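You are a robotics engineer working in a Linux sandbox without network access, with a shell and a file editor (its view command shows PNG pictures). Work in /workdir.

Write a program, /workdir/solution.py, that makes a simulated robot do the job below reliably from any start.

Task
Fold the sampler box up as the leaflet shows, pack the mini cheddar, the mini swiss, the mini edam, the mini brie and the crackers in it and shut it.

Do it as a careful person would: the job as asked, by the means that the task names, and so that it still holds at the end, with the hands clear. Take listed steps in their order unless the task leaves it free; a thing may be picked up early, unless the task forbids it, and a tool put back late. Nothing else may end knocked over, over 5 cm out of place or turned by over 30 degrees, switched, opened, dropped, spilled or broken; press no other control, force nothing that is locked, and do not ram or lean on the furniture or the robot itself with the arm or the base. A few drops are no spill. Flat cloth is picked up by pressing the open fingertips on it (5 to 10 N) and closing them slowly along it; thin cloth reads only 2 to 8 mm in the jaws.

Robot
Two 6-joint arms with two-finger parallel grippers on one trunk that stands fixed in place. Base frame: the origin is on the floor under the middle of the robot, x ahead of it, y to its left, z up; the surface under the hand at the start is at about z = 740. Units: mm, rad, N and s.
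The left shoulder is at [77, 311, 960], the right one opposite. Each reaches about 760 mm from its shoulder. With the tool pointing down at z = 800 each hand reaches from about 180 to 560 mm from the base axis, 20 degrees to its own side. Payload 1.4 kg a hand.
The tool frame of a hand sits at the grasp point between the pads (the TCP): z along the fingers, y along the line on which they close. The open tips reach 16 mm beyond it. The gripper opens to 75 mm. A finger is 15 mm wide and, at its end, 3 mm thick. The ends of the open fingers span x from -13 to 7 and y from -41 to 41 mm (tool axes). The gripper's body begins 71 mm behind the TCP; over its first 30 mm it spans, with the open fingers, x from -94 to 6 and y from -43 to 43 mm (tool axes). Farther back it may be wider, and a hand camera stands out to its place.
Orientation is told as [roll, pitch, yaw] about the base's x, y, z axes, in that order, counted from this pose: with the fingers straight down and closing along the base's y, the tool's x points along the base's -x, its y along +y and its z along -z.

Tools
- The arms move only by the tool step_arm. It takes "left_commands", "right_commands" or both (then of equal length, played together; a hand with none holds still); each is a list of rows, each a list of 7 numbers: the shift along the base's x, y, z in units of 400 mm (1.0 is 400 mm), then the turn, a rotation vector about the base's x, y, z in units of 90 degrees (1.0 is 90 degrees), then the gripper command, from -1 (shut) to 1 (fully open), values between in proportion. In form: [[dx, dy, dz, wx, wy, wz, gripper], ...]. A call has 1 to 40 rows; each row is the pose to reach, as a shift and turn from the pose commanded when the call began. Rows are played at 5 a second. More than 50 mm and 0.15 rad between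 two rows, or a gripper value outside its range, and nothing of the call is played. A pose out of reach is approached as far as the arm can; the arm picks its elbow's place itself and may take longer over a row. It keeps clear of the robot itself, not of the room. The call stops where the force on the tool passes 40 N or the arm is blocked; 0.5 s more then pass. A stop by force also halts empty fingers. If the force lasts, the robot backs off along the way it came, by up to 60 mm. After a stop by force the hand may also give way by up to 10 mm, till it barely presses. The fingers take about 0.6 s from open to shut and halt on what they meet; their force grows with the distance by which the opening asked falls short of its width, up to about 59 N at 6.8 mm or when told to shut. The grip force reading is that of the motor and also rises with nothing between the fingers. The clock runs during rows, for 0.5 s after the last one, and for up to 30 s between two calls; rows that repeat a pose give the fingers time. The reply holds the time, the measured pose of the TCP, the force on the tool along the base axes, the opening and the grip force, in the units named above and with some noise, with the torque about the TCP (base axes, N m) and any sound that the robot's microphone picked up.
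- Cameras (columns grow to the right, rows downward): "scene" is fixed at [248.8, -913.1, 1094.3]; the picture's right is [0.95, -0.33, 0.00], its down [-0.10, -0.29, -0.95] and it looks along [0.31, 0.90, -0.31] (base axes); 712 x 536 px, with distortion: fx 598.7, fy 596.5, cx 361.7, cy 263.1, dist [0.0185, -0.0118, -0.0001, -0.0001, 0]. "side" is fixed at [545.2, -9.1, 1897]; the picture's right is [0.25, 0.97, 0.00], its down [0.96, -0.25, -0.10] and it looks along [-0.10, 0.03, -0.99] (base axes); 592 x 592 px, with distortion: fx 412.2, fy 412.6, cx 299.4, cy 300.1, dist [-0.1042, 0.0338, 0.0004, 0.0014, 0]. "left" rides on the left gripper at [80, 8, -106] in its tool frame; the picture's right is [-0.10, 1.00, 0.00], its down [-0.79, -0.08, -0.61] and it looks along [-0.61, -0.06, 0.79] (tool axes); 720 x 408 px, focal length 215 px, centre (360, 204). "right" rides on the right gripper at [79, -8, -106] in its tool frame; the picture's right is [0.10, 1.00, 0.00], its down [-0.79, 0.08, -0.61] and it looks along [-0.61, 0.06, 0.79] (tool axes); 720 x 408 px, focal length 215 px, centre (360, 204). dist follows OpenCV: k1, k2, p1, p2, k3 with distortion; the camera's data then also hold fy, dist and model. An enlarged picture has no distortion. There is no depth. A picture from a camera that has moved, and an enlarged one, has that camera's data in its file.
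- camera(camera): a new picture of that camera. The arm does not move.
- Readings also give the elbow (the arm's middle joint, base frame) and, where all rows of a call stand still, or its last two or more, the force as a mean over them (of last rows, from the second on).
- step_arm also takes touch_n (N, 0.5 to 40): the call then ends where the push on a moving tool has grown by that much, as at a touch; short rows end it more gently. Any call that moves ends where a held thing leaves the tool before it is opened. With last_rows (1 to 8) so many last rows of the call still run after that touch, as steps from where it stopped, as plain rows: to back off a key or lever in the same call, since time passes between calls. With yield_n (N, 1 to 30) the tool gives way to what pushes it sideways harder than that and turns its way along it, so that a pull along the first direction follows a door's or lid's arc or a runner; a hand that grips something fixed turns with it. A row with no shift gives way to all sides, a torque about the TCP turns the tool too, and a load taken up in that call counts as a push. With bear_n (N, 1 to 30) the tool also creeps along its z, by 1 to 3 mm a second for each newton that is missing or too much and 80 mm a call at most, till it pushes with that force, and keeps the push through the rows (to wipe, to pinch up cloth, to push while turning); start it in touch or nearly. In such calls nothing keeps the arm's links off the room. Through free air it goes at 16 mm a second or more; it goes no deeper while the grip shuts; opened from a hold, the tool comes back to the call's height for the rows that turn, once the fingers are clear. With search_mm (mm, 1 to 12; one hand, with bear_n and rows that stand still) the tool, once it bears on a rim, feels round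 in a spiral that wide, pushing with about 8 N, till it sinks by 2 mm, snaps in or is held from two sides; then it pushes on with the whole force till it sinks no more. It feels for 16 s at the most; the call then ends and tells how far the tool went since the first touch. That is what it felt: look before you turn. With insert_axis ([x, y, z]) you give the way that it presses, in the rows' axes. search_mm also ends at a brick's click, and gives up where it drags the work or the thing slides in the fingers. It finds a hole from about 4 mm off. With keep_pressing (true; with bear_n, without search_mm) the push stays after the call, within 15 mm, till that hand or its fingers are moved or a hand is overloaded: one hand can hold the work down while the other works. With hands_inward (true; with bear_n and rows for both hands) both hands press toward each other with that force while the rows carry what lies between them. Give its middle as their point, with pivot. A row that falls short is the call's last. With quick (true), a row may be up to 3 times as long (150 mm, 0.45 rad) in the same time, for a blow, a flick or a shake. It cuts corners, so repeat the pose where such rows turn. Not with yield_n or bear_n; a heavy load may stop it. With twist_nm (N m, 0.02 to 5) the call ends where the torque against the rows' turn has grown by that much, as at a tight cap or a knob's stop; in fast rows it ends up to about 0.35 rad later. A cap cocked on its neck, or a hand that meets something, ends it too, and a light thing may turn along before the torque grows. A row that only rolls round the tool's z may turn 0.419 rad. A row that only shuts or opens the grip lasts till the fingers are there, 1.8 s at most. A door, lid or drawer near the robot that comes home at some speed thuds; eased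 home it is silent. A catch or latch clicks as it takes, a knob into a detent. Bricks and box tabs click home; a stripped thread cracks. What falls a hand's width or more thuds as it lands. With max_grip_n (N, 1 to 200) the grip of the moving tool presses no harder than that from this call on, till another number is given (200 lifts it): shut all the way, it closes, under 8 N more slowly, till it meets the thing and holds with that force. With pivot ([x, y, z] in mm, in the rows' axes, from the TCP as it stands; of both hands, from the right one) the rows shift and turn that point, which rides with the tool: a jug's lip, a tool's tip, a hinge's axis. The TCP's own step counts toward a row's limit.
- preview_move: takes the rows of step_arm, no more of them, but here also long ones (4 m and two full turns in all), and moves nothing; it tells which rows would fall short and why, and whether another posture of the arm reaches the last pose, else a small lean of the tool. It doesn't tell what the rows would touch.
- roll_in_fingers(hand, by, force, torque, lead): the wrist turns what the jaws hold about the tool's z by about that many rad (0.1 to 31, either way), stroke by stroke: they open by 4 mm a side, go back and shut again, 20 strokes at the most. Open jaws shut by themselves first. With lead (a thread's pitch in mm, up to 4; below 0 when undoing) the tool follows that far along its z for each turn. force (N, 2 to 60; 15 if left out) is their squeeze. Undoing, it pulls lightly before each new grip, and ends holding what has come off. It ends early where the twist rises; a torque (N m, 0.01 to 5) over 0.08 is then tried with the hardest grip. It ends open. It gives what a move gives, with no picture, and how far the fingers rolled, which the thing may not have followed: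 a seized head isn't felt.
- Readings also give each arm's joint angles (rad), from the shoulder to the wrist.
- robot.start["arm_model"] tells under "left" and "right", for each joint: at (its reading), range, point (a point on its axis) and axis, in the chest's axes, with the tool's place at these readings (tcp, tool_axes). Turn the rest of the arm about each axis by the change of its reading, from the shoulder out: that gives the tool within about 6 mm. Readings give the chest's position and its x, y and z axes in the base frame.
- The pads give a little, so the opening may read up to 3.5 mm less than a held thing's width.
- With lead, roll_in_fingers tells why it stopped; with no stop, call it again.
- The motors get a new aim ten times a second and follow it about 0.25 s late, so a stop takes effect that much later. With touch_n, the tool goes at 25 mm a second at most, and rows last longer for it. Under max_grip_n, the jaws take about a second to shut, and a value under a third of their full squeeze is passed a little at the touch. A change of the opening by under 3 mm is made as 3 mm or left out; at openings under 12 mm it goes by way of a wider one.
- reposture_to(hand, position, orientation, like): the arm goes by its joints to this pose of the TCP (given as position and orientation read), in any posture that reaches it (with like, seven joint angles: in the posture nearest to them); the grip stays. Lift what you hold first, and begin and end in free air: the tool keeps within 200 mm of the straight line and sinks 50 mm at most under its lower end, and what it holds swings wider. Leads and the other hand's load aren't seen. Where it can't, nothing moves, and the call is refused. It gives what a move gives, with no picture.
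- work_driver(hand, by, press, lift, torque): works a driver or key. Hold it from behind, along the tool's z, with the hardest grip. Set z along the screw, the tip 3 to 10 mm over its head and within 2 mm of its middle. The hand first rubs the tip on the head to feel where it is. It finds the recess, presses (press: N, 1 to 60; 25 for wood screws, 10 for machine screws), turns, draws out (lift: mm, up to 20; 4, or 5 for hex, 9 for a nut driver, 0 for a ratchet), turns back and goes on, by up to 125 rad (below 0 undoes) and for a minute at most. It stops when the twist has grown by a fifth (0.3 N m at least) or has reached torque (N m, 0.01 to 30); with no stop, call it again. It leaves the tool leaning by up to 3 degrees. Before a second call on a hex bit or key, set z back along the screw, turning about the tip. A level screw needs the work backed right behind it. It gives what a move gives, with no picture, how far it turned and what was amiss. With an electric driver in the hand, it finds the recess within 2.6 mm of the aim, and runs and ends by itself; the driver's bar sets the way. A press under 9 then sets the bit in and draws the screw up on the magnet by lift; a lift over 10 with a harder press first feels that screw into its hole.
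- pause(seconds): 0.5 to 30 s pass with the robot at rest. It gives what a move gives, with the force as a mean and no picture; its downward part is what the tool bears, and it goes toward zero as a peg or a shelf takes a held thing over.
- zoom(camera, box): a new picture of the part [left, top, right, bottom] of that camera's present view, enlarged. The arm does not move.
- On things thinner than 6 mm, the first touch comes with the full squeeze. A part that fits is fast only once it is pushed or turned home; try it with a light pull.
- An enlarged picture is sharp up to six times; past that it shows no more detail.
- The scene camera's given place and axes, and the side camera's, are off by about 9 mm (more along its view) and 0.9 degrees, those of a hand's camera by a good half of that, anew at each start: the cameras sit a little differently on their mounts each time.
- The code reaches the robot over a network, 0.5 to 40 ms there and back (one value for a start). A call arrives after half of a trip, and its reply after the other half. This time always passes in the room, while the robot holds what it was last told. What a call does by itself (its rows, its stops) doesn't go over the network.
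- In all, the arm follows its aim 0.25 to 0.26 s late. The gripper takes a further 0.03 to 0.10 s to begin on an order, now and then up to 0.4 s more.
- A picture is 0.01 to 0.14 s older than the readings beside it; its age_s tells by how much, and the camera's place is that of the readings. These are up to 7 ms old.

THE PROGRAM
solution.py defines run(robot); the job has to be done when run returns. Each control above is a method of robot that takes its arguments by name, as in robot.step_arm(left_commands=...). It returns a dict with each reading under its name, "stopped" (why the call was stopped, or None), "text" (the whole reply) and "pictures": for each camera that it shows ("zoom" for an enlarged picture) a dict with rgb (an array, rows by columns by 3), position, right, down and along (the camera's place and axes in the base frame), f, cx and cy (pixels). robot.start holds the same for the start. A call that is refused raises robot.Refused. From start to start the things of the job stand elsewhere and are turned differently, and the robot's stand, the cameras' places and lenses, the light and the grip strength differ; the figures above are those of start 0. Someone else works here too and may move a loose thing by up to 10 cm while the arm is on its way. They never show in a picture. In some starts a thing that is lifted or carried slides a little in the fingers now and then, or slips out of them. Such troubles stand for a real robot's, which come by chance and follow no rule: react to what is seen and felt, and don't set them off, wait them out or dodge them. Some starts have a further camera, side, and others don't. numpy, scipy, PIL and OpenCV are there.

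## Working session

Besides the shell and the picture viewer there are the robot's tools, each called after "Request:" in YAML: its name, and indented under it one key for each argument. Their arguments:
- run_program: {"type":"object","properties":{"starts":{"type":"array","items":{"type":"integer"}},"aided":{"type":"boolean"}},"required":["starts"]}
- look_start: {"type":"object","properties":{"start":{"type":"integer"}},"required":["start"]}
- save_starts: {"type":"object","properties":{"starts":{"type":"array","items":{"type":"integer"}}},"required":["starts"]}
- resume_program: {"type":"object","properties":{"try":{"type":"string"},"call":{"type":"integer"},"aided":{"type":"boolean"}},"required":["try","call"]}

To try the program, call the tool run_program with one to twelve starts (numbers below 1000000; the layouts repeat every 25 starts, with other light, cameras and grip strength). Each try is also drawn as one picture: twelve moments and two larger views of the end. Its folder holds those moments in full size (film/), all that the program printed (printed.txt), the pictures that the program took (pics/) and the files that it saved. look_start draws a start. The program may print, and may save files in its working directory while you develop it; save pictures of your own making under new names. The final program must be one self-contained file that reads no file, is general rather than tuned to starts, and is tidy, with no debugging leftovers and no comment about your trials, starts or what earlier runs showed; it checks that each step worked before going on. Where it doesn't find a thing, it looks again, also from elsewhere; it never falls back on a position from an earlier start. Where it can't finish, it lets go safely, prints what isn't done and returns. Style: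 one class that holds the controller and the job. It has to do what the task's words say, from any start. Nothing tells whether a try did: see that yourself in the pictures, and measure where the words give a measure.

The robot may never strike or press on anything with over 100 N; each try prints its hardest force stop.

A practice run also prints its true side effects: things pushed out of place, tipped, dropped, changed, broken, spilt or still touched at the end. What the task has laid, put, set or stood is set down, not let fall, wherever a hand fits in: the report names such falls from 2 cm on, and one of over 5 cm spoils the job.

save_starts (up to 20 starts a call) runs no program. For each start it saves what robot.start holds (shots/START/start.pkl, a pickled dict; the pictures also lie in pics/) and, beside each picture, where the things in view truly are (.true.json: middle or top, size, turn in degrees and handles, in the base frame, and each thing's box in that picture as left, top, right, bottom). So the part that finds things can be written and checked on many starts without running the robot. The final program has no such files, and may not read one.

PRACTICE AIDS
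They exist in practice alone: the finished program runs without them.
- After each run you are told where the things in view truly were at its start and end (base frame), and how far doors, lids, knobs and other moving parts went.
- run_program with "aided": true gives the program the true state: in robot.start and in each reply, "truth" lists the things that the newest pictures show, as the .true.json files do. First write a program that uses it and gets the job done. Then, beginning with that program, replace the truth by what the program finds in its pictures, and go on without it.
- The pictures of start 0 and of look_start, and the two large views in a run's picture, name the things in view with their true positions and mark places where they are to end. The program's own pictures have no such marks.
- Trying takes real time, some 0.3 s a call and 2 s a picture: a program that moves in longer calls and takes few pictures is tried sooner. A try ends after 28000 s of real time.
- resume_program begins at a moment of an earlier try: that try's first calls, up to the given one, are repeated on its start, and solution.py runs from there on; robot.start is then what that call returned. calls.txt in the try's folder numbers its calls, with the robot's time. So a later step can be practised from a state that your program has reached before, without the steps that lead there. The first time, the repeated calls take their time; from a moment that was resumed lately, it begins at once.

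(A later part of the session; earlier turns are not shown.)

```bash
cd /workdir; cat src/strokes.py
```

```text
from planner import *

# Panels that begin flat on the table: their length, and the stretch of their crease where the fingers fit.
FLAT_FOLDS = {"side": (53.3, (-80, 80)), "wing": (45.0, (220, 312)), "flap": (44.5, (-65, 65)), "inner": (51.3, (-22, 22))}
CREASE_MOMENT = 265.0
LIFT_TOP = 48.0
CREASED = 105.0
# Rolling the front wall: its angle, the inner wall's angle to it, the finger's reach along that, the push inward and down.
# At the end the tabs scrape along the floor, so the fingers go down to them.
ROLLING = [(0, 0, 30, 0, 0), (48, 76, 30, 3, 2), (60, 82, 30, 3, 2), (72, 80, 30, 4, 1), (82, 75, 31, 5, 1), (90, 72, 33, 6, 1),
           (90, 85, 35, 4, 3), (90, 100, 37, 2, 5), (90, 112, 38, 2, 5), (90, 125, 40, 2, 6), (90, 137, 44, 3, 7), (90, 147, 49, 3, 7),
           (90, 155, 53, 3, 5), (90, 164, 51, 3, 0), (90, 172, 49, 3, -2)]
FLIPS, PITCHES = spread((1, -1)), (-15, 0, 15, 30)


class Strokes(Planner):
    # ---- strokes on the box

    def crease(self, name, along=0.0):
        """A point on a crease, the way out along the unfolded panel and the way that the panel folds."""
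        panel = PANELS[name]
        R, t = self.frames()[panel.parent]
        return t + apply(R, panel.point + np.abs(panel.axis) * along), R @ panel.out, R[:, 2]

    def edge_key(self, name, edge, angles, R, gap, touch, force, depth, clear=0.0, step=6.0, slope=0.0):
        """The finger, reaching depth past a point on a panel's edge, pushes on its outer face."""
        axes, origin = self.frames(**angles)[name]
        normal, radial = axes[..., 2], axes @ PANELS[name].out
        across, corner = np.cross(radial, normal), origin + apply(axes, edge - UP * CARD / 2)
        down = apply(turn(across * rad(-slope)), unit(R[..., 2] - across * dot(R[..., 2], across)))
        by_tip = dot(down, normal) > 0
        down, facing = np.where(by_tip, -radial, down), np.where(by_tip, normal, np.cross(down, across))
        slant = np.maximum(np.arccos(np.clip(dot(facing, normal), -1, 1)) - rad(25), 0)
        return key(corner + depth * down - clear * facing, R, gap, force * (normal - np.tan(slant) * radial), step, touch, angles)

    def pin_options(self, h, panel, spots, blocks, force=24.0):
        """The open fingers hold a panel down on the table."""
        def family(spot, heading, pitch):
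            R, point = hand_axes(AHEAD, pitch=pitch, skew=heading), self.spot(panel, spot[:, :1], spot[:, 1:], 2.5)
            on = key(point, R, 65, touch=(low_corner(pitch), 0))
            return [raised(on, 65), raised(on, 6), raised(on, -1, step=4), key(point, R, 65, -force * UP, touch=(low_corner(pitch), 0))]

        spots = {spot: cost for spot, cost in spots.items() if self.spot(panel, *spot)[0] > self.table[0][0] + 40}
        choices = {"spot": spots, "heading": spread(range(0, 360, 24)), "pitch": spread(PITCHES, 0.008)}
        flat = [name for name, (axes, _) in self.frames().items() if name in ("base", "lid", "back", "front", "top") and axes[2, 2] > 0.99]
        return self.options(h, family, choices, flat, blocks=self.obstacles() + blocks, keep=200, need=7)

    def pinned(self, strokes, panel, spots, cost=None):
        """The best stroke of either hand, with the other hand holding a panel down."""
        plans = []
        for h in HANDS:
            options = strokes(h)
            plans.append(self.best_pair(options, options and self.pin_options(OTHER[h], panel, spots, self.swept(options[0].keys)), cost))
        return best_plan(plans)

    def lift_options(self, h, name):
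        """One fingertip holds the card down by a crease, the other nips the panel's edge and lifts it, twice."""
        length, stretch = FLAT_FOLDS[name.strip("+-")]
        (_, out, up), inside, wide = self.crease(name), 12.0, length + 22

        def reach(angle):
            outward, upward = inside + length * cos(angle) + 0.5 * sin(angle), length * sin(angle) - 0.5 * cos(angle) - 2.5
            return outward * out + upward * up, np.degrees(np.arctan2(upward, outward))

        def family(along, flip, pitch):
            inner = self.crease(name, along)[0] - inside * out + 2.5 * up

            def pose(angle, lift, force, outer_force, gap=None, since=0, **more):
                span, slope = reach(angle)
                R = hand_axes(out, reach(since)[1] - reach(0)[1] - slope + 2 * (outer_force > 0), pitch, flip)
                return key(inner + lift * up, R, gap or norm(span), -(force + outer_force) * up, touch=(low_corner(pitch), -flip),
                           angles={name: angle}, couple=np.cross(span, -outer_force * up), **more)

            def nip(since, angles):
                return ([pose(0, 0, 22, 5, wide), pose(0, 0, 22, 5, opening=0)]
                        + [pose(a, 0, 28, -ramp(a, since, since + 15) * CREASE_MOMENT / length, since=since, opening=0) for a in angles]
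                        + [pose(angles[-1] / 2, 0, 15, 0, since=since, opening=0), pose(angles[-1] / 2, 0, 4, 0, wide, since)])

            return ([pose(0, 65, 0, 0, wide), pose(0, 6, 0, 0, wide, step=10), pose(0, -2, 0, 0, wide, step=3)]
                    + nip(0, (1.5, 3, 5, 7, 9, 12, 15, 18, 22)) + nip(6, np.r_[8, 10, 13, 17, np.linspace(22, LIFT_TOP, 5)])
                    + [pose(LIFT_TOP / 2, 65, 0, 0, wide, 6, step=18)])

        def cost(along):
            """The inner finger needs the table under it, and the outer one must not catch on the table's edge."""
            hinge, edge = self.crease(name, along)[0][0], self.table[0][0]
            caught = hinge + (length + 18) * out[0] < edge < hinge + length * out[0] + 6
            return 0.001 * abs(along) + 2.5 * caught + 5 * (hinge - inside * out[0] < edge + 8)

        choices = {"along": {along: cost(along) for along in np.linspace(*stretch, 5)}, "flip": FLIPS, "pitch": spread(PITCHES, 0.03)}
        return self.options(h, family, choices, (name, PANELS[name].parent, "front"))

    def plan_lift(self, name):
        return self.plan_alone(lambda h: self.lift_options(h, name))

    def fold_options(self, h, name, top):
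        """A pad under a lifted edge pushes the panel over to top degrees and eases it back."""
        length, stretch = FLAT_FOLDS[name.strip("+-")]
        panel, start, out = PANELS[name], self.angles[name], self.outward(name)

        def need(angle):
            """The force that the crease takes, and more where a side's ears meet the floor."""
            return 5.2 * ramp(angle, start, max(start + 12, 2.2 * start - 25)) + (name in SIDES) * (0.8 * (angle > 60) + 0.45 * max(angle - 131, 0))

        def family(along, flip, skew, lean, pitch):
            edge = panel.point + np.abs(panel.axis) * along + length * panel.out
            depth = np.clip((length * sin(start) - 2) / cos(lean), 4, 10)

            def pose(angle, force, **more):
                R = hand_axes(out, lean + (np.clip(lean, 0, 12) - lean) * ramp(angle, 60, 130), pitch, flip, skew)
                return self.edge_key(name, edge, {name: angle}, R, 75 - 33 * ramp(angle, 45, 90), (low_corner(pitch), flip), force,
                                     depth + (10 - depth) * ramp(angle + lean, 75, 100), **more)

            near = raised(pose(start, 0, clear=9), 9 * sin(lean), out * (2 + depth * sin(np.maximum(lean, 0))), 10)
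            away = raised(pose(rest_angle(top) + 4, 0, clear=3), 12, step=8)
            angles = np.maximum.accumulate([start + 6, start + 14, 40, 55, 70, *np.linspace(90, top, 6)])
            return ([raised(near, 65), near, pose(start, 0, step=4)] + [pose(angle, need(angle)) for angle in angles]
                    + [pose(0.85 * top, 2, step=10), pose(0.7 * top, 0.5, step=10), away, raised(away, 40)])

        choices = {"along": spread(np.linspace(*stretch, 5), 0.001), "flip": FLIPS, "skew": spread((-15, 0, 15), 0.06),
                   "lean": spread((-5, 5, 15, 28), 0.03, 28), "pitch": spread(PITCHES, 0.012)}
        return self.options(h, family, choices, (name,))

    def plan_fold(self, name, top):
        panel = PANELS[name]
        middle, along = ACROSS * 251 * (panel.parent == "lid"), np.abs(panel.axis)
        spots = {tuple((middle + a * panel.out + b * along)[:2]): 0.002 * (10 - a) for a in (-55, -20, 10) for b in (-70, -35, 0, 35, 70)}
        return self.pinned(lambda h: self.fold_options(h, name, top), panel.parent, spots,
                           lambda stroke, pin: ((stroke.pick["along"] - along[:2] @ pin.pick["spot"]) / 90) ** 2)

    def ear_options(self, h, name, top):
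        """One finger sweeps an ear inward; the other, outside the wall, pinches it on to top degrees."""
        side = PANELS[name].parent
        sx, sy, out = PANELS[side].out[0], PANELS[name].out[1], self.outward(side)
        rest, first = self.angles[side], self.angles[name]

        def family(lean, pitch, flip, skew):
            R = hand_axes(out, lean, pitch, flip, skew)
            corner = np.where(dot(R[..., 0], self.outward(name)) < 0, 5, np.minimum(0.4 * pitch - 18, -5))

            def pose(angle, wall, clear, force=0.0, step=6.0):
                angles = {name: angle, side: wall}
                point = self.spot(name, sx * (120 + 9 * ramp(angle, 10, 80)), sy * (148 - 16 * ramp(angle, 25, 95)), -CARD / 2 - clear, **angles)
                return key(point, R, 20 + 38 * ramp(angle, 0, 90), force * self.frames(**angles)[name][0][:, 2], step, (corner, -flip), angles)

            def pinch(angle, gap, **more):
                angles = {name: angle, side: 90 - lean}
                point = self.spot(side, sx * 129, sy * (98.2 - 34 * abs(cos(angle))), -CARD / 2, **angles)
                return key(point, R, gap, touch=(corner, flip), angles=angles, **more)

            near, away = pose(first, rest, 24, step=9), raised(pinch(120, 75), 0, 20 * out)
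            sweep = np.maximum((first / 2 + 5, 15, 30, 45, 60, 80, 100, 120), first)
            return ([raised(near, 50), near, pose(first, rest, 9)]
                    + [pose(angle, min(rest + 3, 88), np.interp(angle, [0, 90, 120], [9, 4, 0]), 1.2, 7) for angle in sweep]
                    + [pinch(125, 36), pinch(top, 2 * CARD + 34 * sin(top), opening=0), pinch(120, 40), away, raised(away, 50)])

        choices = {"lean": spread((-10, 0, 10, 20), 0.02, 15), "pitch": spread(PITCHES, 0.015), "flip": FLIPS, "skew": spread((-15, 0, 15), 0.04)}
        return self.options(h, family, choices, (name, side), leeway=9)

    def plan_ear(self, name, top):
        spots = {(x, PANELS[name].out[1] * y): 0.4 * ((y - 120) / 90) ** 2 for x in (-50, 0, 50) for y in (-20, 20, 60, 115)}
        return self.pinned(lambda h: self.ear_options(h, name, top), "base", spots)

    def raise_options(self, h):
        """The back of the shut fingers, under the inner wall's lifted edge, pushes the front wall up."""
        out, start = self.outward("front"), self.angles
        depth = np.clip(self.spot("inner", 0, -212.6, -CARD / 2)[2] - TABLE - 5, 3, 10)

        def family(along, flip, lean, pitch):
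            def pose(front, bend, force, clear=0, step=10):
                angles = {"front": max(front, start["front"]), "top": start["top"] + bend, "inner": start["inner"] + bend}
                return self.edge_key("inner", vec(along, -214, 0), angles, hand_axes(out, lean, pitch, flip), 0, (low_corner(pitch), -flip),
                                     force, depth + (21 - depth) * ramp(front, 5, 40), clear + 3, step, slope=-17)

            near, away = pose(0, 0, 0, clear=9), pose(32, 5, 0, clear=14)
            return ([raised(near, 65), near, pose(0, 0, 0, step=4)]
                    + [pose(front, min(front / 2, 7), 3 * ramp(front, 0, 10), step=8) for front in (5, 12, 25, 40, 60, 82)]
                    + [pose(55, 7, 0), away, raised(away, 45, 30 * out)])

        choices = {"along": spread((-50, -15, 15, 50), 0.004), "flip": FLIPS, "lean": spread((28, 35), 0.03, 35), "pitch": spread(PITCHES, 0.02)}
        return self.options(h, family, choices, pressed=ROLLED)

    def crease_options(self, h):
        """The pads clamp the inner wall together with the narrow top, so that the top's own crease has to give."""
        out, start = self.outward("front"), self.angles
        first = 90 - sum(start[name] for name in ROLLED)

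        def family(along, flip, pitch):
            def pose(front, lean, gap, back=0.0, force=0.0, **more):
                R, angles = hand_axes(out, lean, pitch, flip), {"front": front, "top": 90 - lean - front, "inner": 0}
                axes, origin = self.frames(front=front)["front"]
                return key(origin + apply(axes, vec(along, -154.7, 0)) + back * (cos(lean) * UP + sin(lean) * out), R, gap, -force * axes[:, 2],
                           touch=(low_corner(pitch) / 2, 0), angles=angles, couple=force * 50 * np.cross(out, UP), **more)

            front, rest = start["front"], 90 - 28 - rest_angle(CREASED)
            bends = [pose(front + u * (20 - front), first + u * (70 - CREASED - first), CARD, force=6 * (u > 0), opening=0) for u in np.linspace(0, 1, 6)]
            return ([pose(front, first, 44, 90), pose(front, first, 44, 25, step=12), pose(front, first, 24), *bends, pose(28, rest, CARD, opening=0),
                     pose(28, rest, 40, 6), pose(28, rest, 40, 85, step=15)])

        choices = {"along": spread((-40, -15, 15, 40), 0.002), "flip": FLIPS, "pitch": spread((-15, 0, 15), 0.04)}
        return self.options(h, family, choices, pressed=ROLLED)

    def astride_key(self, along, flip, pitch, height, gap=3 * CARD, force=0.0, **more):
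        return key(self.spot("base", along, -98.3, height), hand_axes(self.outward("front"), 0, pitch, flip), gap, -force * UP,
                   touch=(low_corner(pitch), 0), angles=dict.fromkeys(ROLLED, 90), **more)

    def roll_options(self, h):
        """One fingertip leads the inner wall, and rolls it over the ears once the other has stood the front wall up; both pinch it home."""
        out, start = self.outward("front"), self.angles

        def family(along, flip, lean, pitch):
            def pose(front, over, reach, inward=0.0, down=0.0, clear=0.0, **more):
                front, over = max(front, start["front"]), max(over, start["top"] + start["inner"])
                angles = {"front": front, "top": min(0.7 * over, 80), "inner": over - min(0.7 * over, 80)}
                point = self.spot("inner", along, -161.3 - reach, -CARD / 2 - clear - 3 * max(cos(front + over - 60), 0), **angles)
                span = self.spot("front", along, -143, -CARD / 2 - clear, **angles) - point
                tilt = np.clip(np.degrees(np.arctan2(-span[..., 2:], dot(span, out))), 0, lean)
                gap = np.maximum(dot(span, out) / cos(tilt), -span[..., 2:] / np.maximum(sin(tilt), 0.01))
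                return key(point, hand_axes(out, tilt, pitch, flip), np.minimum(gap, 72), -inward * out - down * UP,
                           touch=(low_corner(pitch), -flip), angles=angles, **more)

            near, astride = pose(0, 0, 30, clear=12, step=10), partial(self.astride_key, along, flip, pitch)
            return ([raised(near, 50, 30 * out), near] + [pose(*row) for row in ROLLING]
                    + [astride(height, force=force, opening=0) for height, force in ((8, 0), (5, 12), (8, 0))]
                    + [astride(10, 36), astride(80, 36, step=15)])

        choices = {"along": spread((-50, -25, 0, 25, 50), 0.002), "flip": FLIPS, "lean": spread((35, 40, 45), 0.05, 45), "pitch": spread(PITCHES, 0.02)}
        return self.options(h, family, choices, ("base",), (*ROLLED, *EARS[:2]))

    def seat_options(self, h):
        """The pads, shut lightly on the rolled wall, slide down it and drag its tabs into their slots."""
        def family(along, flip, pitch):
            astride = partial(self.astride_key, along, flip, pitch)
            return ([astride(110, 36), astride(65, 36, step=15), astride(22, 36, step=10)]
                    + [astride(height, force=force, opening=0) for height, force in ((22, 0), (6, 27), (8, 0))]
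                    + [astride(10, 36), astride(80, 36, step=15)])

        choices = {"along": spread((-45, 0, 45), 0.003), "flip": FLIPS, "pitch": spread(PITCHES, 0.02)}
        return self.options(h, family, choices, ("base",), (*ROLLED, *EARS[:2]))

    def press_options(self, h):
        """The fingertips, set across the rolled wall's top, press its tabs home."""
        def family(along, flip, skew):
            point, R = self.spot("base", along, -95.0, 56), hand_axes(self.outward("side+"), flip=flip, skew=skew)
            on = key(point, R, 20, step=4)
            return [raised(on, 55), raised(on, 8), *(key(point, R, 20, -force * UP) for force in (4, 11, 18, 25, 31)), on, raised(on, 55)]

        choices = {"along": spread((-40, 0, 40), 0.003), "flip": FLIPS, "skew": spread((-12, 0, 12), 0.03)}
        return self.options(h, family, choices, pressed=(*ROLLED, *EARS[:2]))

    def plan_alone(self, strokes):
        return best_alone(stroke for h in HANDS for stroke in strokes(h))

    def plan_front(self, strokes):
        spots = {(x, y): 0.004 * y for x in (-55, -25, 0, 25, 55) for y in (20, 40, 60)}
        return self.pinned(strokes, "base", spots, lambda stroke, pin: 0.5 * ((stroke.pick["along"] - pin.pick["spot"][0]) / 60) ** 2)

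    def prop_options(self, h, wing):
        """A light grip on a wing bends the back wall up, with the lid; the wing turns between the pads."""
        out, hinge = self.outward(wing), frame_at(self.place)[0][:, 0]

        def family(flip, pitch, along):
            def pose(back, gap=3, **more):
                angles = {"back": back, "lid": min(back / 2, 8)}
                R = turn(hinge * rad(pitch * back / 60)) @ hand_axes(out, 90 - self.angles[wing], 0, flip)
                return key(self.spot(wing, PANELS[wing].out[0] * 117, along, **angles) + R[..., 2] * 4, R, gap, angles=angles, step=14, **more)

            first = max(self.angles["back"], 0)
            near, rest = pose(first, 36), pose(12, 36)
            return ([raised(near, 80), raised(near, 35), near] + [pose(max(back, first), opening=0) for back in (0, 10, 25, 42, 60, 35, 12)]
                    + [rest, raised(rest, 50)])

        return self.options(h, family, {"flip": FLIPS, "pitch": spread((0, 15, 30), 0.005), "along": spread((240, 270, 300), 0.002, 300)}, pressed=WINGS)

    def plan_prop(self):
        spots = {(x, y): -0.002 * y for x in (-50, 0, 50) for y in (-55, -30, 0)}
        return self.pinned(lambda h: [stroke for wing in WINGS for stroke in self.prop_options(h, wing)], "base", spots)

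    def swing_options(self, h, top, release):
        """A pad under the lid's end swings the back wall upright and the lid on to top degrees."""
        out, back, lid = self.outward("back"), self.angles["back"], self.angles["lid"]
        upright, top = min(lid + 12, max(top, lid)), max(top, lid)

        def family(along, flip, skew, lean, pitch):
            R = hand_axes(out, lean, pitch, flip, skew)

            def pose(back, lid, clear=0.0):
                return self.edge_key("lid", vec(along, 349, 0), {"back": back, "lid": lid}, R, 75, (low_corner(pitch), flip), 0,
                                     15 + 10 * ramp(back, 15, 40), clear, 14)

            near, away = pose(back, lid, 15), pose(34, rest_angle(top) - 3, 25)
            return ([raised(near, 50, 40 * out), near] + [pose(back + u * (91 - back), lid + u * (upright - lid)) for u in np.linspace(0, 1, 6)]
                    + [pose(91, angle) for angle in np.linspace(upright, top, 7)[1:]]
                    + release * [pose(70, (top + rest_angle(top)) / 2), away, raised(away, 30, 20 * out)])

        choices = {"along": spread((-62, -30, 0, 30, 62), 0.002), "flip": FLIPS, "skew": spread((-20, 0, 20), 0.02),
                   "lean": spread((35, 45, 55), 0.01, 45), "pitch": spread((-20, 0, 20, 40), 0.01)}
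        return self.options(h, family, choices, ("lid", "flap"))

    def plan_swing(self):
        spots = {(x, y): -0.002 * y for x in (-50, 0, 50) for y in (-70, -50)}
        return self.pinned(lambda h: self.swing_options(h, 13, True), "base", spots)

    def tuck_options(self, h, start):
        """One fingertip takes over the half-shut lid; the other folds the flap in and holds it till the front wall does."""
        out, rest = self.outward("front"), self.angles["flap"]

        def family(along, flip, pitch, slant):
            def on_lid(lid, flap, behind, slant, gap=75, clear=0.0, push=0.0, step=6.0):
                angles = {"back": 90, "lid": lid, "flap": flap}
                return key(self.spot("lid", along, 347.5 - behind, -CARD / 2 - clear, **angles), hand_axes(out, slant + lid - 90, pitch, flip),
                           gap, push, step, (low_corner(pitch), -flip), angles)

            def on_flap(lid, flap, reach, force, clear):
                angles = {"back": 90, "lid": lid, "flap": flap}
                gap = np.minimum((reach * sin(flap) + CARD / 2 + clear) / sin(slant), 75)
                return key(self.spot("flap", along, 347.5 + reach, -CARD / 2, **angles), hand_axes(out, slant + lid - 90, pitch, flip), gap,
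                           force * self.frames(**angles)["flap"][0][:, 2], 5, (low_corner(pitch), flip), angles)

            near, home = on_lid(start, rest, 20, 60, clear=12), on_lid(91, 90, 40, 2)
            return [raised(near, 45, 15 * out), near, on_lid(62, rest, 20, 56, step=4),
                    on_lid(63, rest, 20, 22), on_flap(63, rest, 31, 0, 0), on_flap(64, (rest + 106) / 2, 30, 2, 2), on_flap(66, 106, 30, 3, 3),
                    on_flap(73, 106, 30, 3, 2), on_lid(81, 101, 54, 22, 55, push=-2 * (out + UP)), on_lid(86, 95, 54, 6, 59, push=-3 * UP),
                    on_lid(87, 93, 44, 3, push=-3 * UP), on_lid(91, 90, 40, 2, push=-7 * UP), home, raised(home, 55)]

        choices = {"along": spread((-50, -25, 0, 25, 50), 0.003), "flip": FLIPS, "slant": spread((36, 45), 0.02, 36),
                   "pitch": spread((-30, *PITCHES), 0.01)}
        return self.options(h, family, choices, ("lid", "flap"), ROLLED)

    def brace_options(self, h, wall, along, start=90, lid=60):
        """The shut fingers stand against the front or back wall, once they have pushed it upright."""
        out = self.outward(wall)

        def family(tilt, spin, skew):
            def pose(angle, clear=0.0, push=0.0, step=4):
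                angles = {"back": angle, "lid": lid}
                point = self.spot(wall, along, PANELS[wall].out[1] * 143, -CARD / 2 - 3, **angles) + clear * out
                return key(point, hand_axes(out, tilt, skew=skew) @ turn(UP * rad(spin)), 0, push, step, angles=angles)

            near, away = pose(start, 22 - start / 11, step=12), pose(90, 14, step=12)
            rise = [pose(start + u * (90 - start), push=-u * (start < 90) * (5 * out + 3 * UP)) for u in np.linspace(0, 1, 4)]
            return [raised(near, 55, 35 * out), near, *rise, away, raised(away, 55, 35 * out)]

        choices = {"tilt": spread((28, 38, 48, 58), 0.01, 38), "spin": spread(range(0, 360, 45)), "skew": spread((-25, 0, 25), 0.01)}
        return self.options(h, family, choices, (wall, "lid"), (*SIDES, *EARS, "top", "inner"))

    def plan_shut(self):
        """A lid that has been bent before would come down on the back ears; then the back wall is pushed upright, not the lid."""
        rear, back, lid = "right" if self.outward("back")[1] < 0 else "left", self.angles["back"], self.angles["lid"]
        closers = self.swing_options(rear, 58, False) if lid < 20 else self.brace_options(rear, "back", 0, back, lid)
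        takeover = self.best_pair(self.tuck_options(OTHER[rear], 58 if lid < 20 else lid), closers, during=slice(3), held=-1 if lid < 20 else -3)
        if not takeover.strokes:
            return takeover
        tuck, closer = takeover.strokes
        pairs = [self.best_pair([stroke], self.brace_options(OTHER[stroke.hand], wall, stroke.pick.get("along", 0)), held=-3)
                 for stroke, wall in ((closer, "front"), (tuck, "back"))]
        return changed(min(takeover, *pairs, key=lambda pair: pair.score), strokes=[*pairs[0].strokes, *pairs[1].strokes])

    def shift_options(self, h, wall, places):
        """The fingers take an upright wall and slide the box through places."""
        panel, thickness = PANELS[wall], 9 if wall == "front" else CARD

        def family(along, flip, pitch):
            def astride(place, gap, **more):
                there = self.supposing(place=place)
                R, t = there.frames()[wall]
                point = t + apply(R, panel.point + np.abs(panel.axis) * along + 33 * panel.out + UP * (thickness - CARD) / 2)
                return key(point, hand_axes(there.outward(wall), 90 - self.angles[wall], pitch, flip), gap, **more)

            first, last = astride(places[0], 40, step=12), astride(places[-1], 40)
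            return ([raised(first, 60), raised(first, 30), first] + [astride(place, thickness, opening=0, step=10) for place in places]
                    + [last, raised(last, 60)])

        choices = {"along": spread((-40, 0, 40), 0.005, 0 if wall == "front" else 40), "flip": FLIPS, "pitch": spread(PITCHES, 0.01)}
        return self.options(h, family, choices, pressed=PANELS)

    def standing_walls(self):
        return ["front"] if self.latched else [side for side in SIDES if self.angles[side] > 65]

    def plan_shift(self, places):
        return best_alone(stroke for h in HANDS for wall in self.standing_walls() for stroke in self.shift_options(h, wall, places))

    def supposing(self, **fields):
        """A copy of the present knowledge with something changed, to plan with."""
        other = copy(self)
        vars(other).update(fields)
        return other

    # ---- strokes on the goods

    def grasp_options(self, h, name, places, grips=None, keep=40):
        """The open hand comes down on an item at one of the places; in the box it has less room to spare."""
        item, inside = self.items[name], any(map(self.is_inside, places))
        floor, height, spare, margin = (CARD, 75, 8, -3) if inside else (0, 60, 24, 1)
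        if grips is None:
            grips = {(flip, pitch, skew): 0.015 * abs(pitch) for flip in FLIPS for pitch in (-30, -15, 0, 15, 28, 38, 47) for skew in item.skews}

        def family(place, grip):
            (axes, origin), (flip, pitch, skew) = frame_at(place), grip.T[..., None]
            R, corner = hand_axes(axes[..., 1], 0, pitch, flip, skew), low_corner(pitch)
            point = origin + apply(axes, vec(item.grip, -0.1 * skew, floor + 5)) + R[..., 0] * (corner + 2) + R[..., 2] * LEVEL * 7 / cos(pitch)
            down = key(point, R, item.width + spare, step=10, touch=(corner, 0))
            return [raised(down, height), raised(down, item.height + 6, step=14), down]

        return self.options(h, family, {"place": places, "grip": grips}, ("base",), blocks=self.obstacles(name, margin), keep=keep)

    def graspable(self, h, name, places, grips=None):
        return {tuple(o.pick["place"]) for o in self.grasp_options(h, name, places, grips, keep=1000) if o.margin > 1}

    def plan_move(self, name, places):
        """The best grasp and set-down, by either hand, that bring an item to one of the places ({place: cost})."""
        plans = []
        for h in HANDS:
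            picks = {tuple(o.pick["grip"]): o for o in self.grasp_options(h, name, {tuple(self.items[name].place): 0})}
            for put in self.grasp_options(h, name, places, {grip: o.cost - merit(min(o.margin, 1)) for grip, o in picks.items()}):
                pick = picks[tuple(put.pick["grip"])]
                plans.append(plan_of([pick, put], min(pick.margin, put.margin), pick.cost + places[tuple(put.pick["place"])]))
        return best_plan(plans)

    def fetch_options(self, h, name, goals):
        """The fingertips on an item's top slide it to one of the goals ({place: cost}). Leaning sideways they would not grip."""
        item = self.items[name]
        axes, origin = frame_at(item.place)
        top = origin + axes[:, 0] * item.grip / 3 + UP * item.height
        inward = unit((self.arms[h].points[0] - top) * LEVEL)

        def family(goal, hand):
            R, way = hand_axes(inward, hand[:, :1]) @ turn(UP * rad(hand[:, 1:] + 90)), frame_at(goal)[1] - origin
            near, last = key(top + 10 * UP, R, 0, step=12), key(top + way, R, 0)
            slide = [key(top + way * u, R, 0, 2 * (u > 0) * unit(way) - 4 * UP, 9) for u in np.linspace(0, 1, 4)]
            return [raised(near, 45, 15 * inward), near, key(top, R, 0, step=4), *slide, last, raised(last, 50)]

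        hands = {(tilt, spin): 0.02 * abs(tilt - 12) for tilt in (0, 12, 25, 35, 45, 55, 62, 69) for spin in range(0, 360, 45)
                 if tilt * abs(sin(spin)) < 19}
        return self.options(h, family, {"goal": goals, "hand": hands}, blocks=self.obstacles(name))
```

```bash
cd /workdir; cat dev/lab.py dev/data.py dev/build.py dev/sm.py dev/ed.py
```

```text
import os,sys
os.environ.setdefault('OMP_NUM_THREADS','1'); os.environ.setdefault('OPENBLAS_NUM_THREADS','1')
sys.path.insert(0,os.environ.get('SRC','/workdir/src'))
from job import *
import pickle,time,glob,traceback
cv2.setNumThreads(1)
np.set_printoptions(precision=1,suppress=True,linewidth=220)
TRUE={'front wall':'front','wall top':'top','inner wall':'inner','back wall':'back','lid':'lid','lid flap':'flap',
 'right side':'side+','left side':'side-','right front ear':'front ear+','left front ear':'front ear-','right back ear':'back ear+','left back ear':'back ear-','right lid wing':'wing+','left lid wing':'wing-'}
SH={n:n.replace('front ear','fe').replace('back ear','be').replace('side','s').replace('wing','w') for n in CREASES}
def fa(a): return ' '.join(f'{SH[n]}={v:.0f}' for n,v in a.items() if abs(v)>2.5)
def fp(p): return f'({p[0]:.0f},{p[1]:.0f},{np.degrees(p[2])%360:.0f})'
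def fs(o): return f"{o.hand[0]}{o.margin:.1f} "+','.join(f"{k[:3]}={np.round(v).astype(int)}".replace(' ','_') for k,v in o.pick.items())
def brief(t): return re.sub(r'stopped in |the |hand is |force on the tool passed its limit at | hand|arm was |[;(] ?(the readings|the comm|hand on).*','',t)[:60]
class Lab(Job):
    aided=True; stop_after=None; rich=True
    def __init__(s,robot,state=None):
        s.clicked=s.latched=False; s.packed={}; s.seen=None; s.told={}; s.truth={}; s.calls=0; s.shots=[]; s.notes=[]; s.cpu=0
        if state:
            s.__dict__.update(pickle.load(open(state,'rb'))); s.robot=robot
            if s.angles['front']>80 and not s.latched:
                s.latched=True
                for n,p in s.items.items(): s.note(n,p)
            if 'left_position' in robot.start: s.reply=robot.start
        else: super().__init__(robot)
    def log(s,*a):
        with open('log.txt','a') as f: print(*a,file=f)
    def call(s,name,**a):
        try: r=super().call(name,**a)
        finally: s.calls+=1
        for t in r.get('truth') or []: s.truth[t['name'].replace('sampler box ','')]=t
        for l in r['text'].split('\n'):
            if 'heard' in l: s.notes.append(f'[{s.calls} {l[:40]}]')
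        if r.get('stopped'): s.notes.append(f"[{s.calls} STOP {brief(r['stopped'])}]")
        if name=='preview_move' and 'short' in r['text']: s.notes.append(f"[{s.calls} {r['text'][:170]}]")
        if name=='step_arm':
            with open('moves.pkl','ab') as f: pickle.dump(dict(n=s.calls,t=r['time_s'],place=s.place,**{h:dict(cmd=s.command[h].copy(),q=s.read_joints(h),F=np.array(r[h+'_contact_force']),T=np.array(r[h+'_torque']),pose=s.pose(h),grip=r[h+'_finger_force'],gap=s.gap(h),push=s.pushes[h].copy(),trim=s.trim[h].copy()) for h in HANDS}),f)
        return r
    def look(s,name,points=None,margin=12):
        pic,pose=super().look(name,points,margin)
        s.shots.append(dict(n=s.calls,cam=name,zoom=points is not None,pose=pose,gains=s.gains.get(name,1.),meta={k:v for k,v in pic.items() if k!='rgb'})); return pic,pose
    def save(s):
        pickle.dump({k:v for k,v in s.__dict__.items() if k not in('robot','stop_after','rich','aided','around','watch','names','cams','chunk','span')},open(f'state{s.calls}.pkl','wb'))
    def mine(s,t):
        R,d,a=s.bias; return np.r_[R@np.array(t['centre'][:2])+d,rad(t['yaw'])+a]
    def true_state(s):
        T=s.truth; box=s.mine(T['sampler box']) if 'sampler box' in T else None
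        return box,{TRUE[n]:t['now'] for n,t in T.items() if n in TRUE and 'now' in t},{n.split()[-1]:s.mine(t) for n,t in T.items() if n.split()[-1] in ITEMS and 'goal' not in n}
    def record(s,kind,**more):
        with open('obs.pkl','ab') as f: pickle.dump(dict(kind=kind,shots=s.shots,place=s.place,angles=dict(s.angles),items=dict(s.items),truth=s.true_state() if s.truth else None,raw=s.truth,
            balls=[arm_balls(s.arms[h],s.joints(h)) for h in HANDS],hands=[hand_balls(*s.pose(h),s.gap(h)) for h in HANDS],table=s.table,furniture=s.furniture,**more),f)
    def survey(s):
        super().survey(); s.log('survey t=%.0f'%s.reply['time_s'],fp(s.place),'errors',len(s.errors),s.errors.max().round(1),'table',s.table[0,0])
        if s.truth:
            T=s.truth['sampler box']; a=wrapped(s.place[2]-rad(T['yaw'])); R=turn(UP*a)[:2,:2]; s.bias=(R,s.place[:2]-R@np.array(T['centre'][:2]),a)
    def find_box(s):
        s.shots=[]; s.truth={}; guess=(s.place,dict(s.angles)); super().find_box()
        s.record('observe',guess=guess); moved=s.place-guess[0]; moved[2]=np.degrees(wrapped(moved[2]))
        news={n:v for n,v in s.angles.items() if abs(v-s.told.get(n,0))>4}; s.told.update(news); wrong=[]
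        if s.truth:
            box,a,_=s.true_state(); mine={**s.angles,'inner':s.angles['inner']+s.angles['top']}
            if 'inner' in a: a['inner']=a['inner']+a['top'] if 'top' in a else mine['inner']
            wrong=[f'TRUE {SH[n]}={v:.0f}' for n,v in a.items() if n!='top' and abs(v-mine[n])>6]
            if box is not None and norm(box[:2]-s.place[:2])>3: wrong.append('TRUE '+fp(box))
        s.log('   ->',*([fp(s.place),'off',moved] if np.abs(moved).max()>2.5 else []),*[f'{SH[n]}={v:.0f}' for n,v in news.items()],*wrong,*s.notes); s.notes=[]
    def find_goods(s):
        s.shots=[]; s.truth={}; old=dict(s.items); super().find_goods(); out=[]
        s.record('goods',old=old)
        if len(s.shots)>4: out.append(f'{len(s.shots)} views')
        out+=[f'{n} lost' for n in ITEMS if n not in s.items]+[f'{n} off {norm(p[:2]-old[n][:2]):.0f}' for n,p in s.items.items() if n in old and norm(p[:2]-old[n][:2])>7]
        if s.truth:
            for n,p in s.true_state()[2].items():
                k=len(ITEMS[n].turns); e=s.items.get(n,p)-p; e[2]=np.degrees(wrapped(k*e[2])/k)
                if norm(e[:2])>6 or abs(e[2])>9: out.append(f'WRONG {n} {e}')
            out+=[f"{n} tilt {t['tilt']}" for n,t in s.truth.items() if t.get('tilt',0)>2.5 and n not in TRUE]
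        if out: s.log('     goods:',*out)
    def confirm(s,h,tip,item=None):
        s.shots=[]; s.truth={}; p0,R0=s.pose(h); q=s.joints(h)
        try: super().confirm(h,tip,item)
        finally:
            p,R=s.pose(h); d=p+R@R0.T@(tip-p0)-tip; s.record('confirm',item=item,h=h,tip=tip,q=q,stand=s.stands[h],d=d,spin=turn_of(R@R0.T))
            if norm(d)>3.5: s.notes.append(f'[fix {h[0]} {d.round()}]'.replace('.',''))
    def follow(s,strokes,*a,**k):
        super().follow(strokes,*a,**k); h=next(iter(strokes))
        if sys._getframe(1).f_code.co_name=='lift' and len(strokes[h])>5: s.notes.append(f'nip:{s.gap(h):.0f}')
    def approach(s,stroke):
        try: super().approach(stroke)
        finally:
            m=norm(s.miss(stroke.hand,stroke.keys[1]))
            if m>3: s.notes.append(f'[settle {m:.0f}]')
    def way_to(s,h,goal,gap):
        w=super().way_to(h,goal,gap)
        if s.tightest<-6: s.notes.append(f'[{s.calls} tight {h[0]} {s.tightest:.0f}]')
        return w
    def attempt(s,label,plan,action,*a,**k):
        s.log(f'@{s.mark} t={s.reply["time_s"]:.0f} {label} {plan.score:.1f}',' | '.join(fs(o) for o in plan.strokes))
        super().attempt(label,plan,action,*a,**k)
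    def retreat(s):
        s.log('   SETBACK',s.calls,brief(str(sys.exc_info()[1])),'/'.join(f.name for f in traceback.extract_tb(sys.exc_info()[2]) if f.name not in('loop','work','advance','attempt')),*s.notes); s.notes=[]
        p,R=s.pose(s.working); pts=p+110*np.vstack([np.eye(3),-np.eye(3)])*[1,1,.6]
        if not isinstance(sys.exc_info()[1],Moved) and p[2]<TABLE+200: cv2.imwrite(f'sb{s.calls}.jpg',np.vstack([np.hstack([cv2.resize(s.look(n,None if n in HANDS else pts)[0]['rgb'],(600,400)) for n in row]) for row in (s.fixed,HANDS)]).clip(0,255).astype(np.uint8)[...,::-1])
        super().retreat()
    def work(s):
        s.mark=s.calls; s.save()
        if s.stop_after and s.stop_after(s): return False
        return super().work()
    def go(s):
        try:
            if s.place is None: s.survey()
            s.loop()
        except Exception as e: s.log('END',traceback.format_exc()[-700:] if not isinstance(e,(Stuck,Setback)) else repr(e))
        s.log('end t=%.0f calls=%d cpu=%.0f mb=%.0f'%(s.reply['time_s'],s.calls,time.process_time(),__import__('resource').getrusage(0).ru_maxrss/1e3))
def resume(robot,cls=Lab):
    st=robot.start; S=os.getcwd().split('_')[-1]
    if 'arm_model' in st and st.get('time_s',1)<.01: return cls(robot)
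    for f in sorted(glob.glob(f'/workdir/runs/*_{S}/state*.pkl'),key=os.path.getmtime)[::-1]:
        d=pickle.load(open(f,'rb')); r=d['reply']
        if 'mounts' in d and 'fixed' in d and isinstance(d['fixed'],list) and -.1<st['time_s']-r['time_s']<1.5 and ('left_position' not in st or np.abs(np.r_[r['left_position'],r['right_position']]-np.r_[st['left_position'],st['right_position']]).max()<1.5):
            return cls(robot,f)
    raise SystemExit('no state')
def offline(path,cls=Lab):
    class R: pass
    r=R(); r.start={}; return cls(r,path)
def records(path):
    out=[]
    with open(path,'rb') as f:
        while True:
            try: out.append(pickle.load(f))
            except EOFError: return out
class Watch(Lab):
    """Pictures and truth after each follow() of the named methods."""
    watch=(); chunk=2; cams=('scene',); around=None; names=None
    def peek(s,tag,k=None,h=None):
        s.truth={}
        c=s.around(s) if s.around else s.spot('base',0,0); pts=c+s.span*np.vstack([np.eye(3),-np.eye(3)])*[1,1,.5]
        for name in s.cams: pic,_=s.look(name,pts); cv2.imwrite(f'w{s.calls:04d}_{name}.png',pic['rgb'][...,::-1])
        s.look('side',pts)
        box,a,_=s.true_state(); A=frame_at(s.place)[0]; m=s.miss(h,k)@A if k else ''
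        d='' if box is None else np.r_[((box-s.place)*LEVEL)@A[:,:2],np.degrees(wrapped(box[2]-s.place[2]))]
        s.log('    ',s.calls,tag,fa({n:v for n,v in a.items() if s.names is None or n in s.names}),'box',d,'miss',m,'F',np.array(s.reply[h+'_contact_force'])@A,'gap %.1f/%.0f'%(s.gap(h),s.reply[h+'_finger_force']),*s.notes); s.notes=[]
    span=130
    def follow(s,strokes,hold=0,*a,**o):
        names=[f.name for f in traceback.extract_stack()]
        if names[-2] not in s.watch: return super().follow(strokes,hold,*a,**o)
        n=max(map(len,strokes.values()))
        for i in range(0,n,s.chunk):
            part={h:k[i:i+s.chunk] or k[-1:] for h,k in strokes.items()}; h=next(iter(part))
            try: super().follow(part,hold*(i+s.chunk>=n),*a,**o)
            finally: s.peek('want '+fa({n:float(np.squeeze(v)) for n,v in part[h][-1].angles.items()})+' |',part[h][-1],h)
"""Recorded observations with their pictures."""
from lab import *
import json,functools
@functools.lru_cache(None)
def dataset(run):
    d=glob.glob(f'/workdir/runs/{run}*')[0] if '/' not in run else run
    fs=sorted(glob.glob(d+'/pics/*.json'),key=lambda f:int(os.path.basename(f).split('_')[0])); fs=[f for f in fs if 'true' not in f and not os.path.basename(f).startswith('000')]
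    metas=[json.load(open(f)) for f in fs]; R=records(d+'/obs.pkl'); j=0
    for r in R:
        for s in r['shots']:
            m=s['meta']
            k=next((k for k in range(j,len(fs)) if all(np.allclose(metas[k][q],m[q],atol=.06) for q in('f','cx','cy','position')) and abs(metas[k].get('age_s',0)-m.get('age_s',0))<.0011),None)
            s['file']=None if k is None else fs[k][:-4]+'png'
            if k is not None: j=k+1
    return R
def pic(s): return {**s['meta'],'rgb':(cv2.imread(s['file'])[...,::-1]*s.get('gains',1.)).clip(0,255).astype(np.uint8)}
def sheet(ims,cols,w,path='m.png'):
    ims=[cv2.resize(i,(w,int(w*i.shape[0]/i.shape[1])),interpolation=cv2.INTER_AREA) for i in ims]; rows=[]
    for a in range(0,len(ims),cols):
        row=ims[a:a+cols]; h=max(i.shape[0] for i in row); row=[np.pad(i,((0,h-i.shape[0]),(0,0),(0,0))) for i in row]+[np.zeros((h,w,3),np.uint8)]*(cols-len(row)); rows.append(np.hstack(row))
    cv2.imwrite('/workdir/dev/'+path,np.vstack(rows)[...,::-1])
def wire(s,place,angles,colour=(255,0,255),im=None,items={}):
    p=pic(s); im=p['rgb'] if im is None else im
    for n,(R,t) in panel_frames(place,angles).items():
        o=PANELS[n].outline; uv=project(p,s['pose'],t+np.c_[o,0*o[:,0]]@R.T)-.5
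        cv2.polylines(im,[np.round(uv*16).astype(np.int32)],True,colour,1,cv2.LINE_AA,4)
    for n,pl in items.items():
        R,t=frame_at(pl); o=ITEMS[n].outline; uv=project(p,s['pose'],t+np.c_[o,0*o[:,0]+22]@R.T)-.5
        cv2.polylines(im,[np.round(uv*16).astype(np.int32)],True,colour,1,cv2.LINE_AA,4)
    return im
"""Merge src/ into one file: python dev/build.py [target]"""
import re,sys
HEAD='''"""Fold the sampler box, pack the goods in it and shut it.

The program looks before each step: it fits a model of the creased card to the pictures, picks the next step that the
leaflet allows, plans it as strokes of the fingertips, plays them, and looks again to see what came of it.
Lengths are in mm, forces in N, crease angles in degrees and all other angles in rad unless named otherwise.
"""
'''
top,body=[],[]
for name in 'geometry vision rig planner strokes sight job'.split():
    s=open(f'/workdir/src/{name}.py').read()
    s=re.sub(r'^from \w+ import \*\n','',s,flags=re.M)
    parts=re.split(r'^class (?:Rig|Planner|Strokes|Sight|Job)\b.*:\n',s,flags=re.M)
    if parts[0].strip():
        if name=='strokes': top.append('# ------------------------------------------------------------------ the folds\n\n'+parts[0].strip('\n'))
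        elif name=='job': top[-1]+='\n'+parts[0].strip('\n')
        else: top.append(parts[0].strip('\n'))
    body+=[p.strip('\n') for p in parts[1:]]
s=HEAD+'\n\n\n'.join(top)+'\n\n\nclass SamplerBoxJob:\n    """The controller of both arms, and the job."""\n\n'+'\n\n'.join(body)+'\n\n\ndef run(robot):\n    SamplerBoxJob(robot).run()\n'
s=re.sub(r'^ *self\.tightest = .*\n','',s,flags=re.M).replace('self.errors = errors','errors')
compile(s,'solution','exec')
open(sys.argv[1] if len(sys.argv)>1 else '/workdir/solution.py','w').write(s); print(s.count('\n'),'lines')
"""Compact log: steps that went without trouble are left out. python sm.py RUN [start...] [-from N]"""
import sys,glob,re
a=sys.argv[1:]; since=0
if '-from' in a: i=a.index('-from'); since=int(a[i+1]); a=a[:i]
for d in sorted(glob.glob(f'/workdir/runs/{a[0]}_*'),key=lambda d:int(d.split('start')[-1])):
    if a[1:] and d.split('start')[-1] not in a[1:]: continue
    print('==',d.split('/')[-1]); B=re.split(r'\n(?=@|END|end )',open(d+'/log.txt').read().strip()); lab=lambda b:(re.match(r'@\d+ t=\d+ (.*?) -?(\d+\.\d|inf)',b) or [0,b])[1]
    L=[lab(b) for b in B]; last=None
    for i,b in enumerate(B):
        n=re.match(r'@(\d+)',b)
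        if n and int(n[1])<since: continue
        b=re.sub(r' ?\[(settle [0-6]|fix [^]]*\]|\d+ heard[^]]*|\d+ STOP row \d+ \(\w+\): held thing left tool)\]|\n +goods: \d views(?=\n|$)','',b)
        again=L[i] in L[i+1:] and not L[i].startswith(('make way','move'))
        if again or re.search('SETBACK|WRONG|lost|TRUE|tilt|STOP|tight|^END|^end|settle|inf',b):
            k=re.sub(r'@\d+ t=\d+','',b)
            if k!=last: print(' '.join(l.strip()[:230] for l in b.split('\n')[:5]).replace('  ',' '))
            last=k
def edit(p,*pairs):
    p='/workdir/'+p; s=open(p).read()
    for a,b in pairs:
        assert s.count(a)==1,(p,a,s.count(a)); s=s.replace(a,b)
    open(p,'w').write(s)
```

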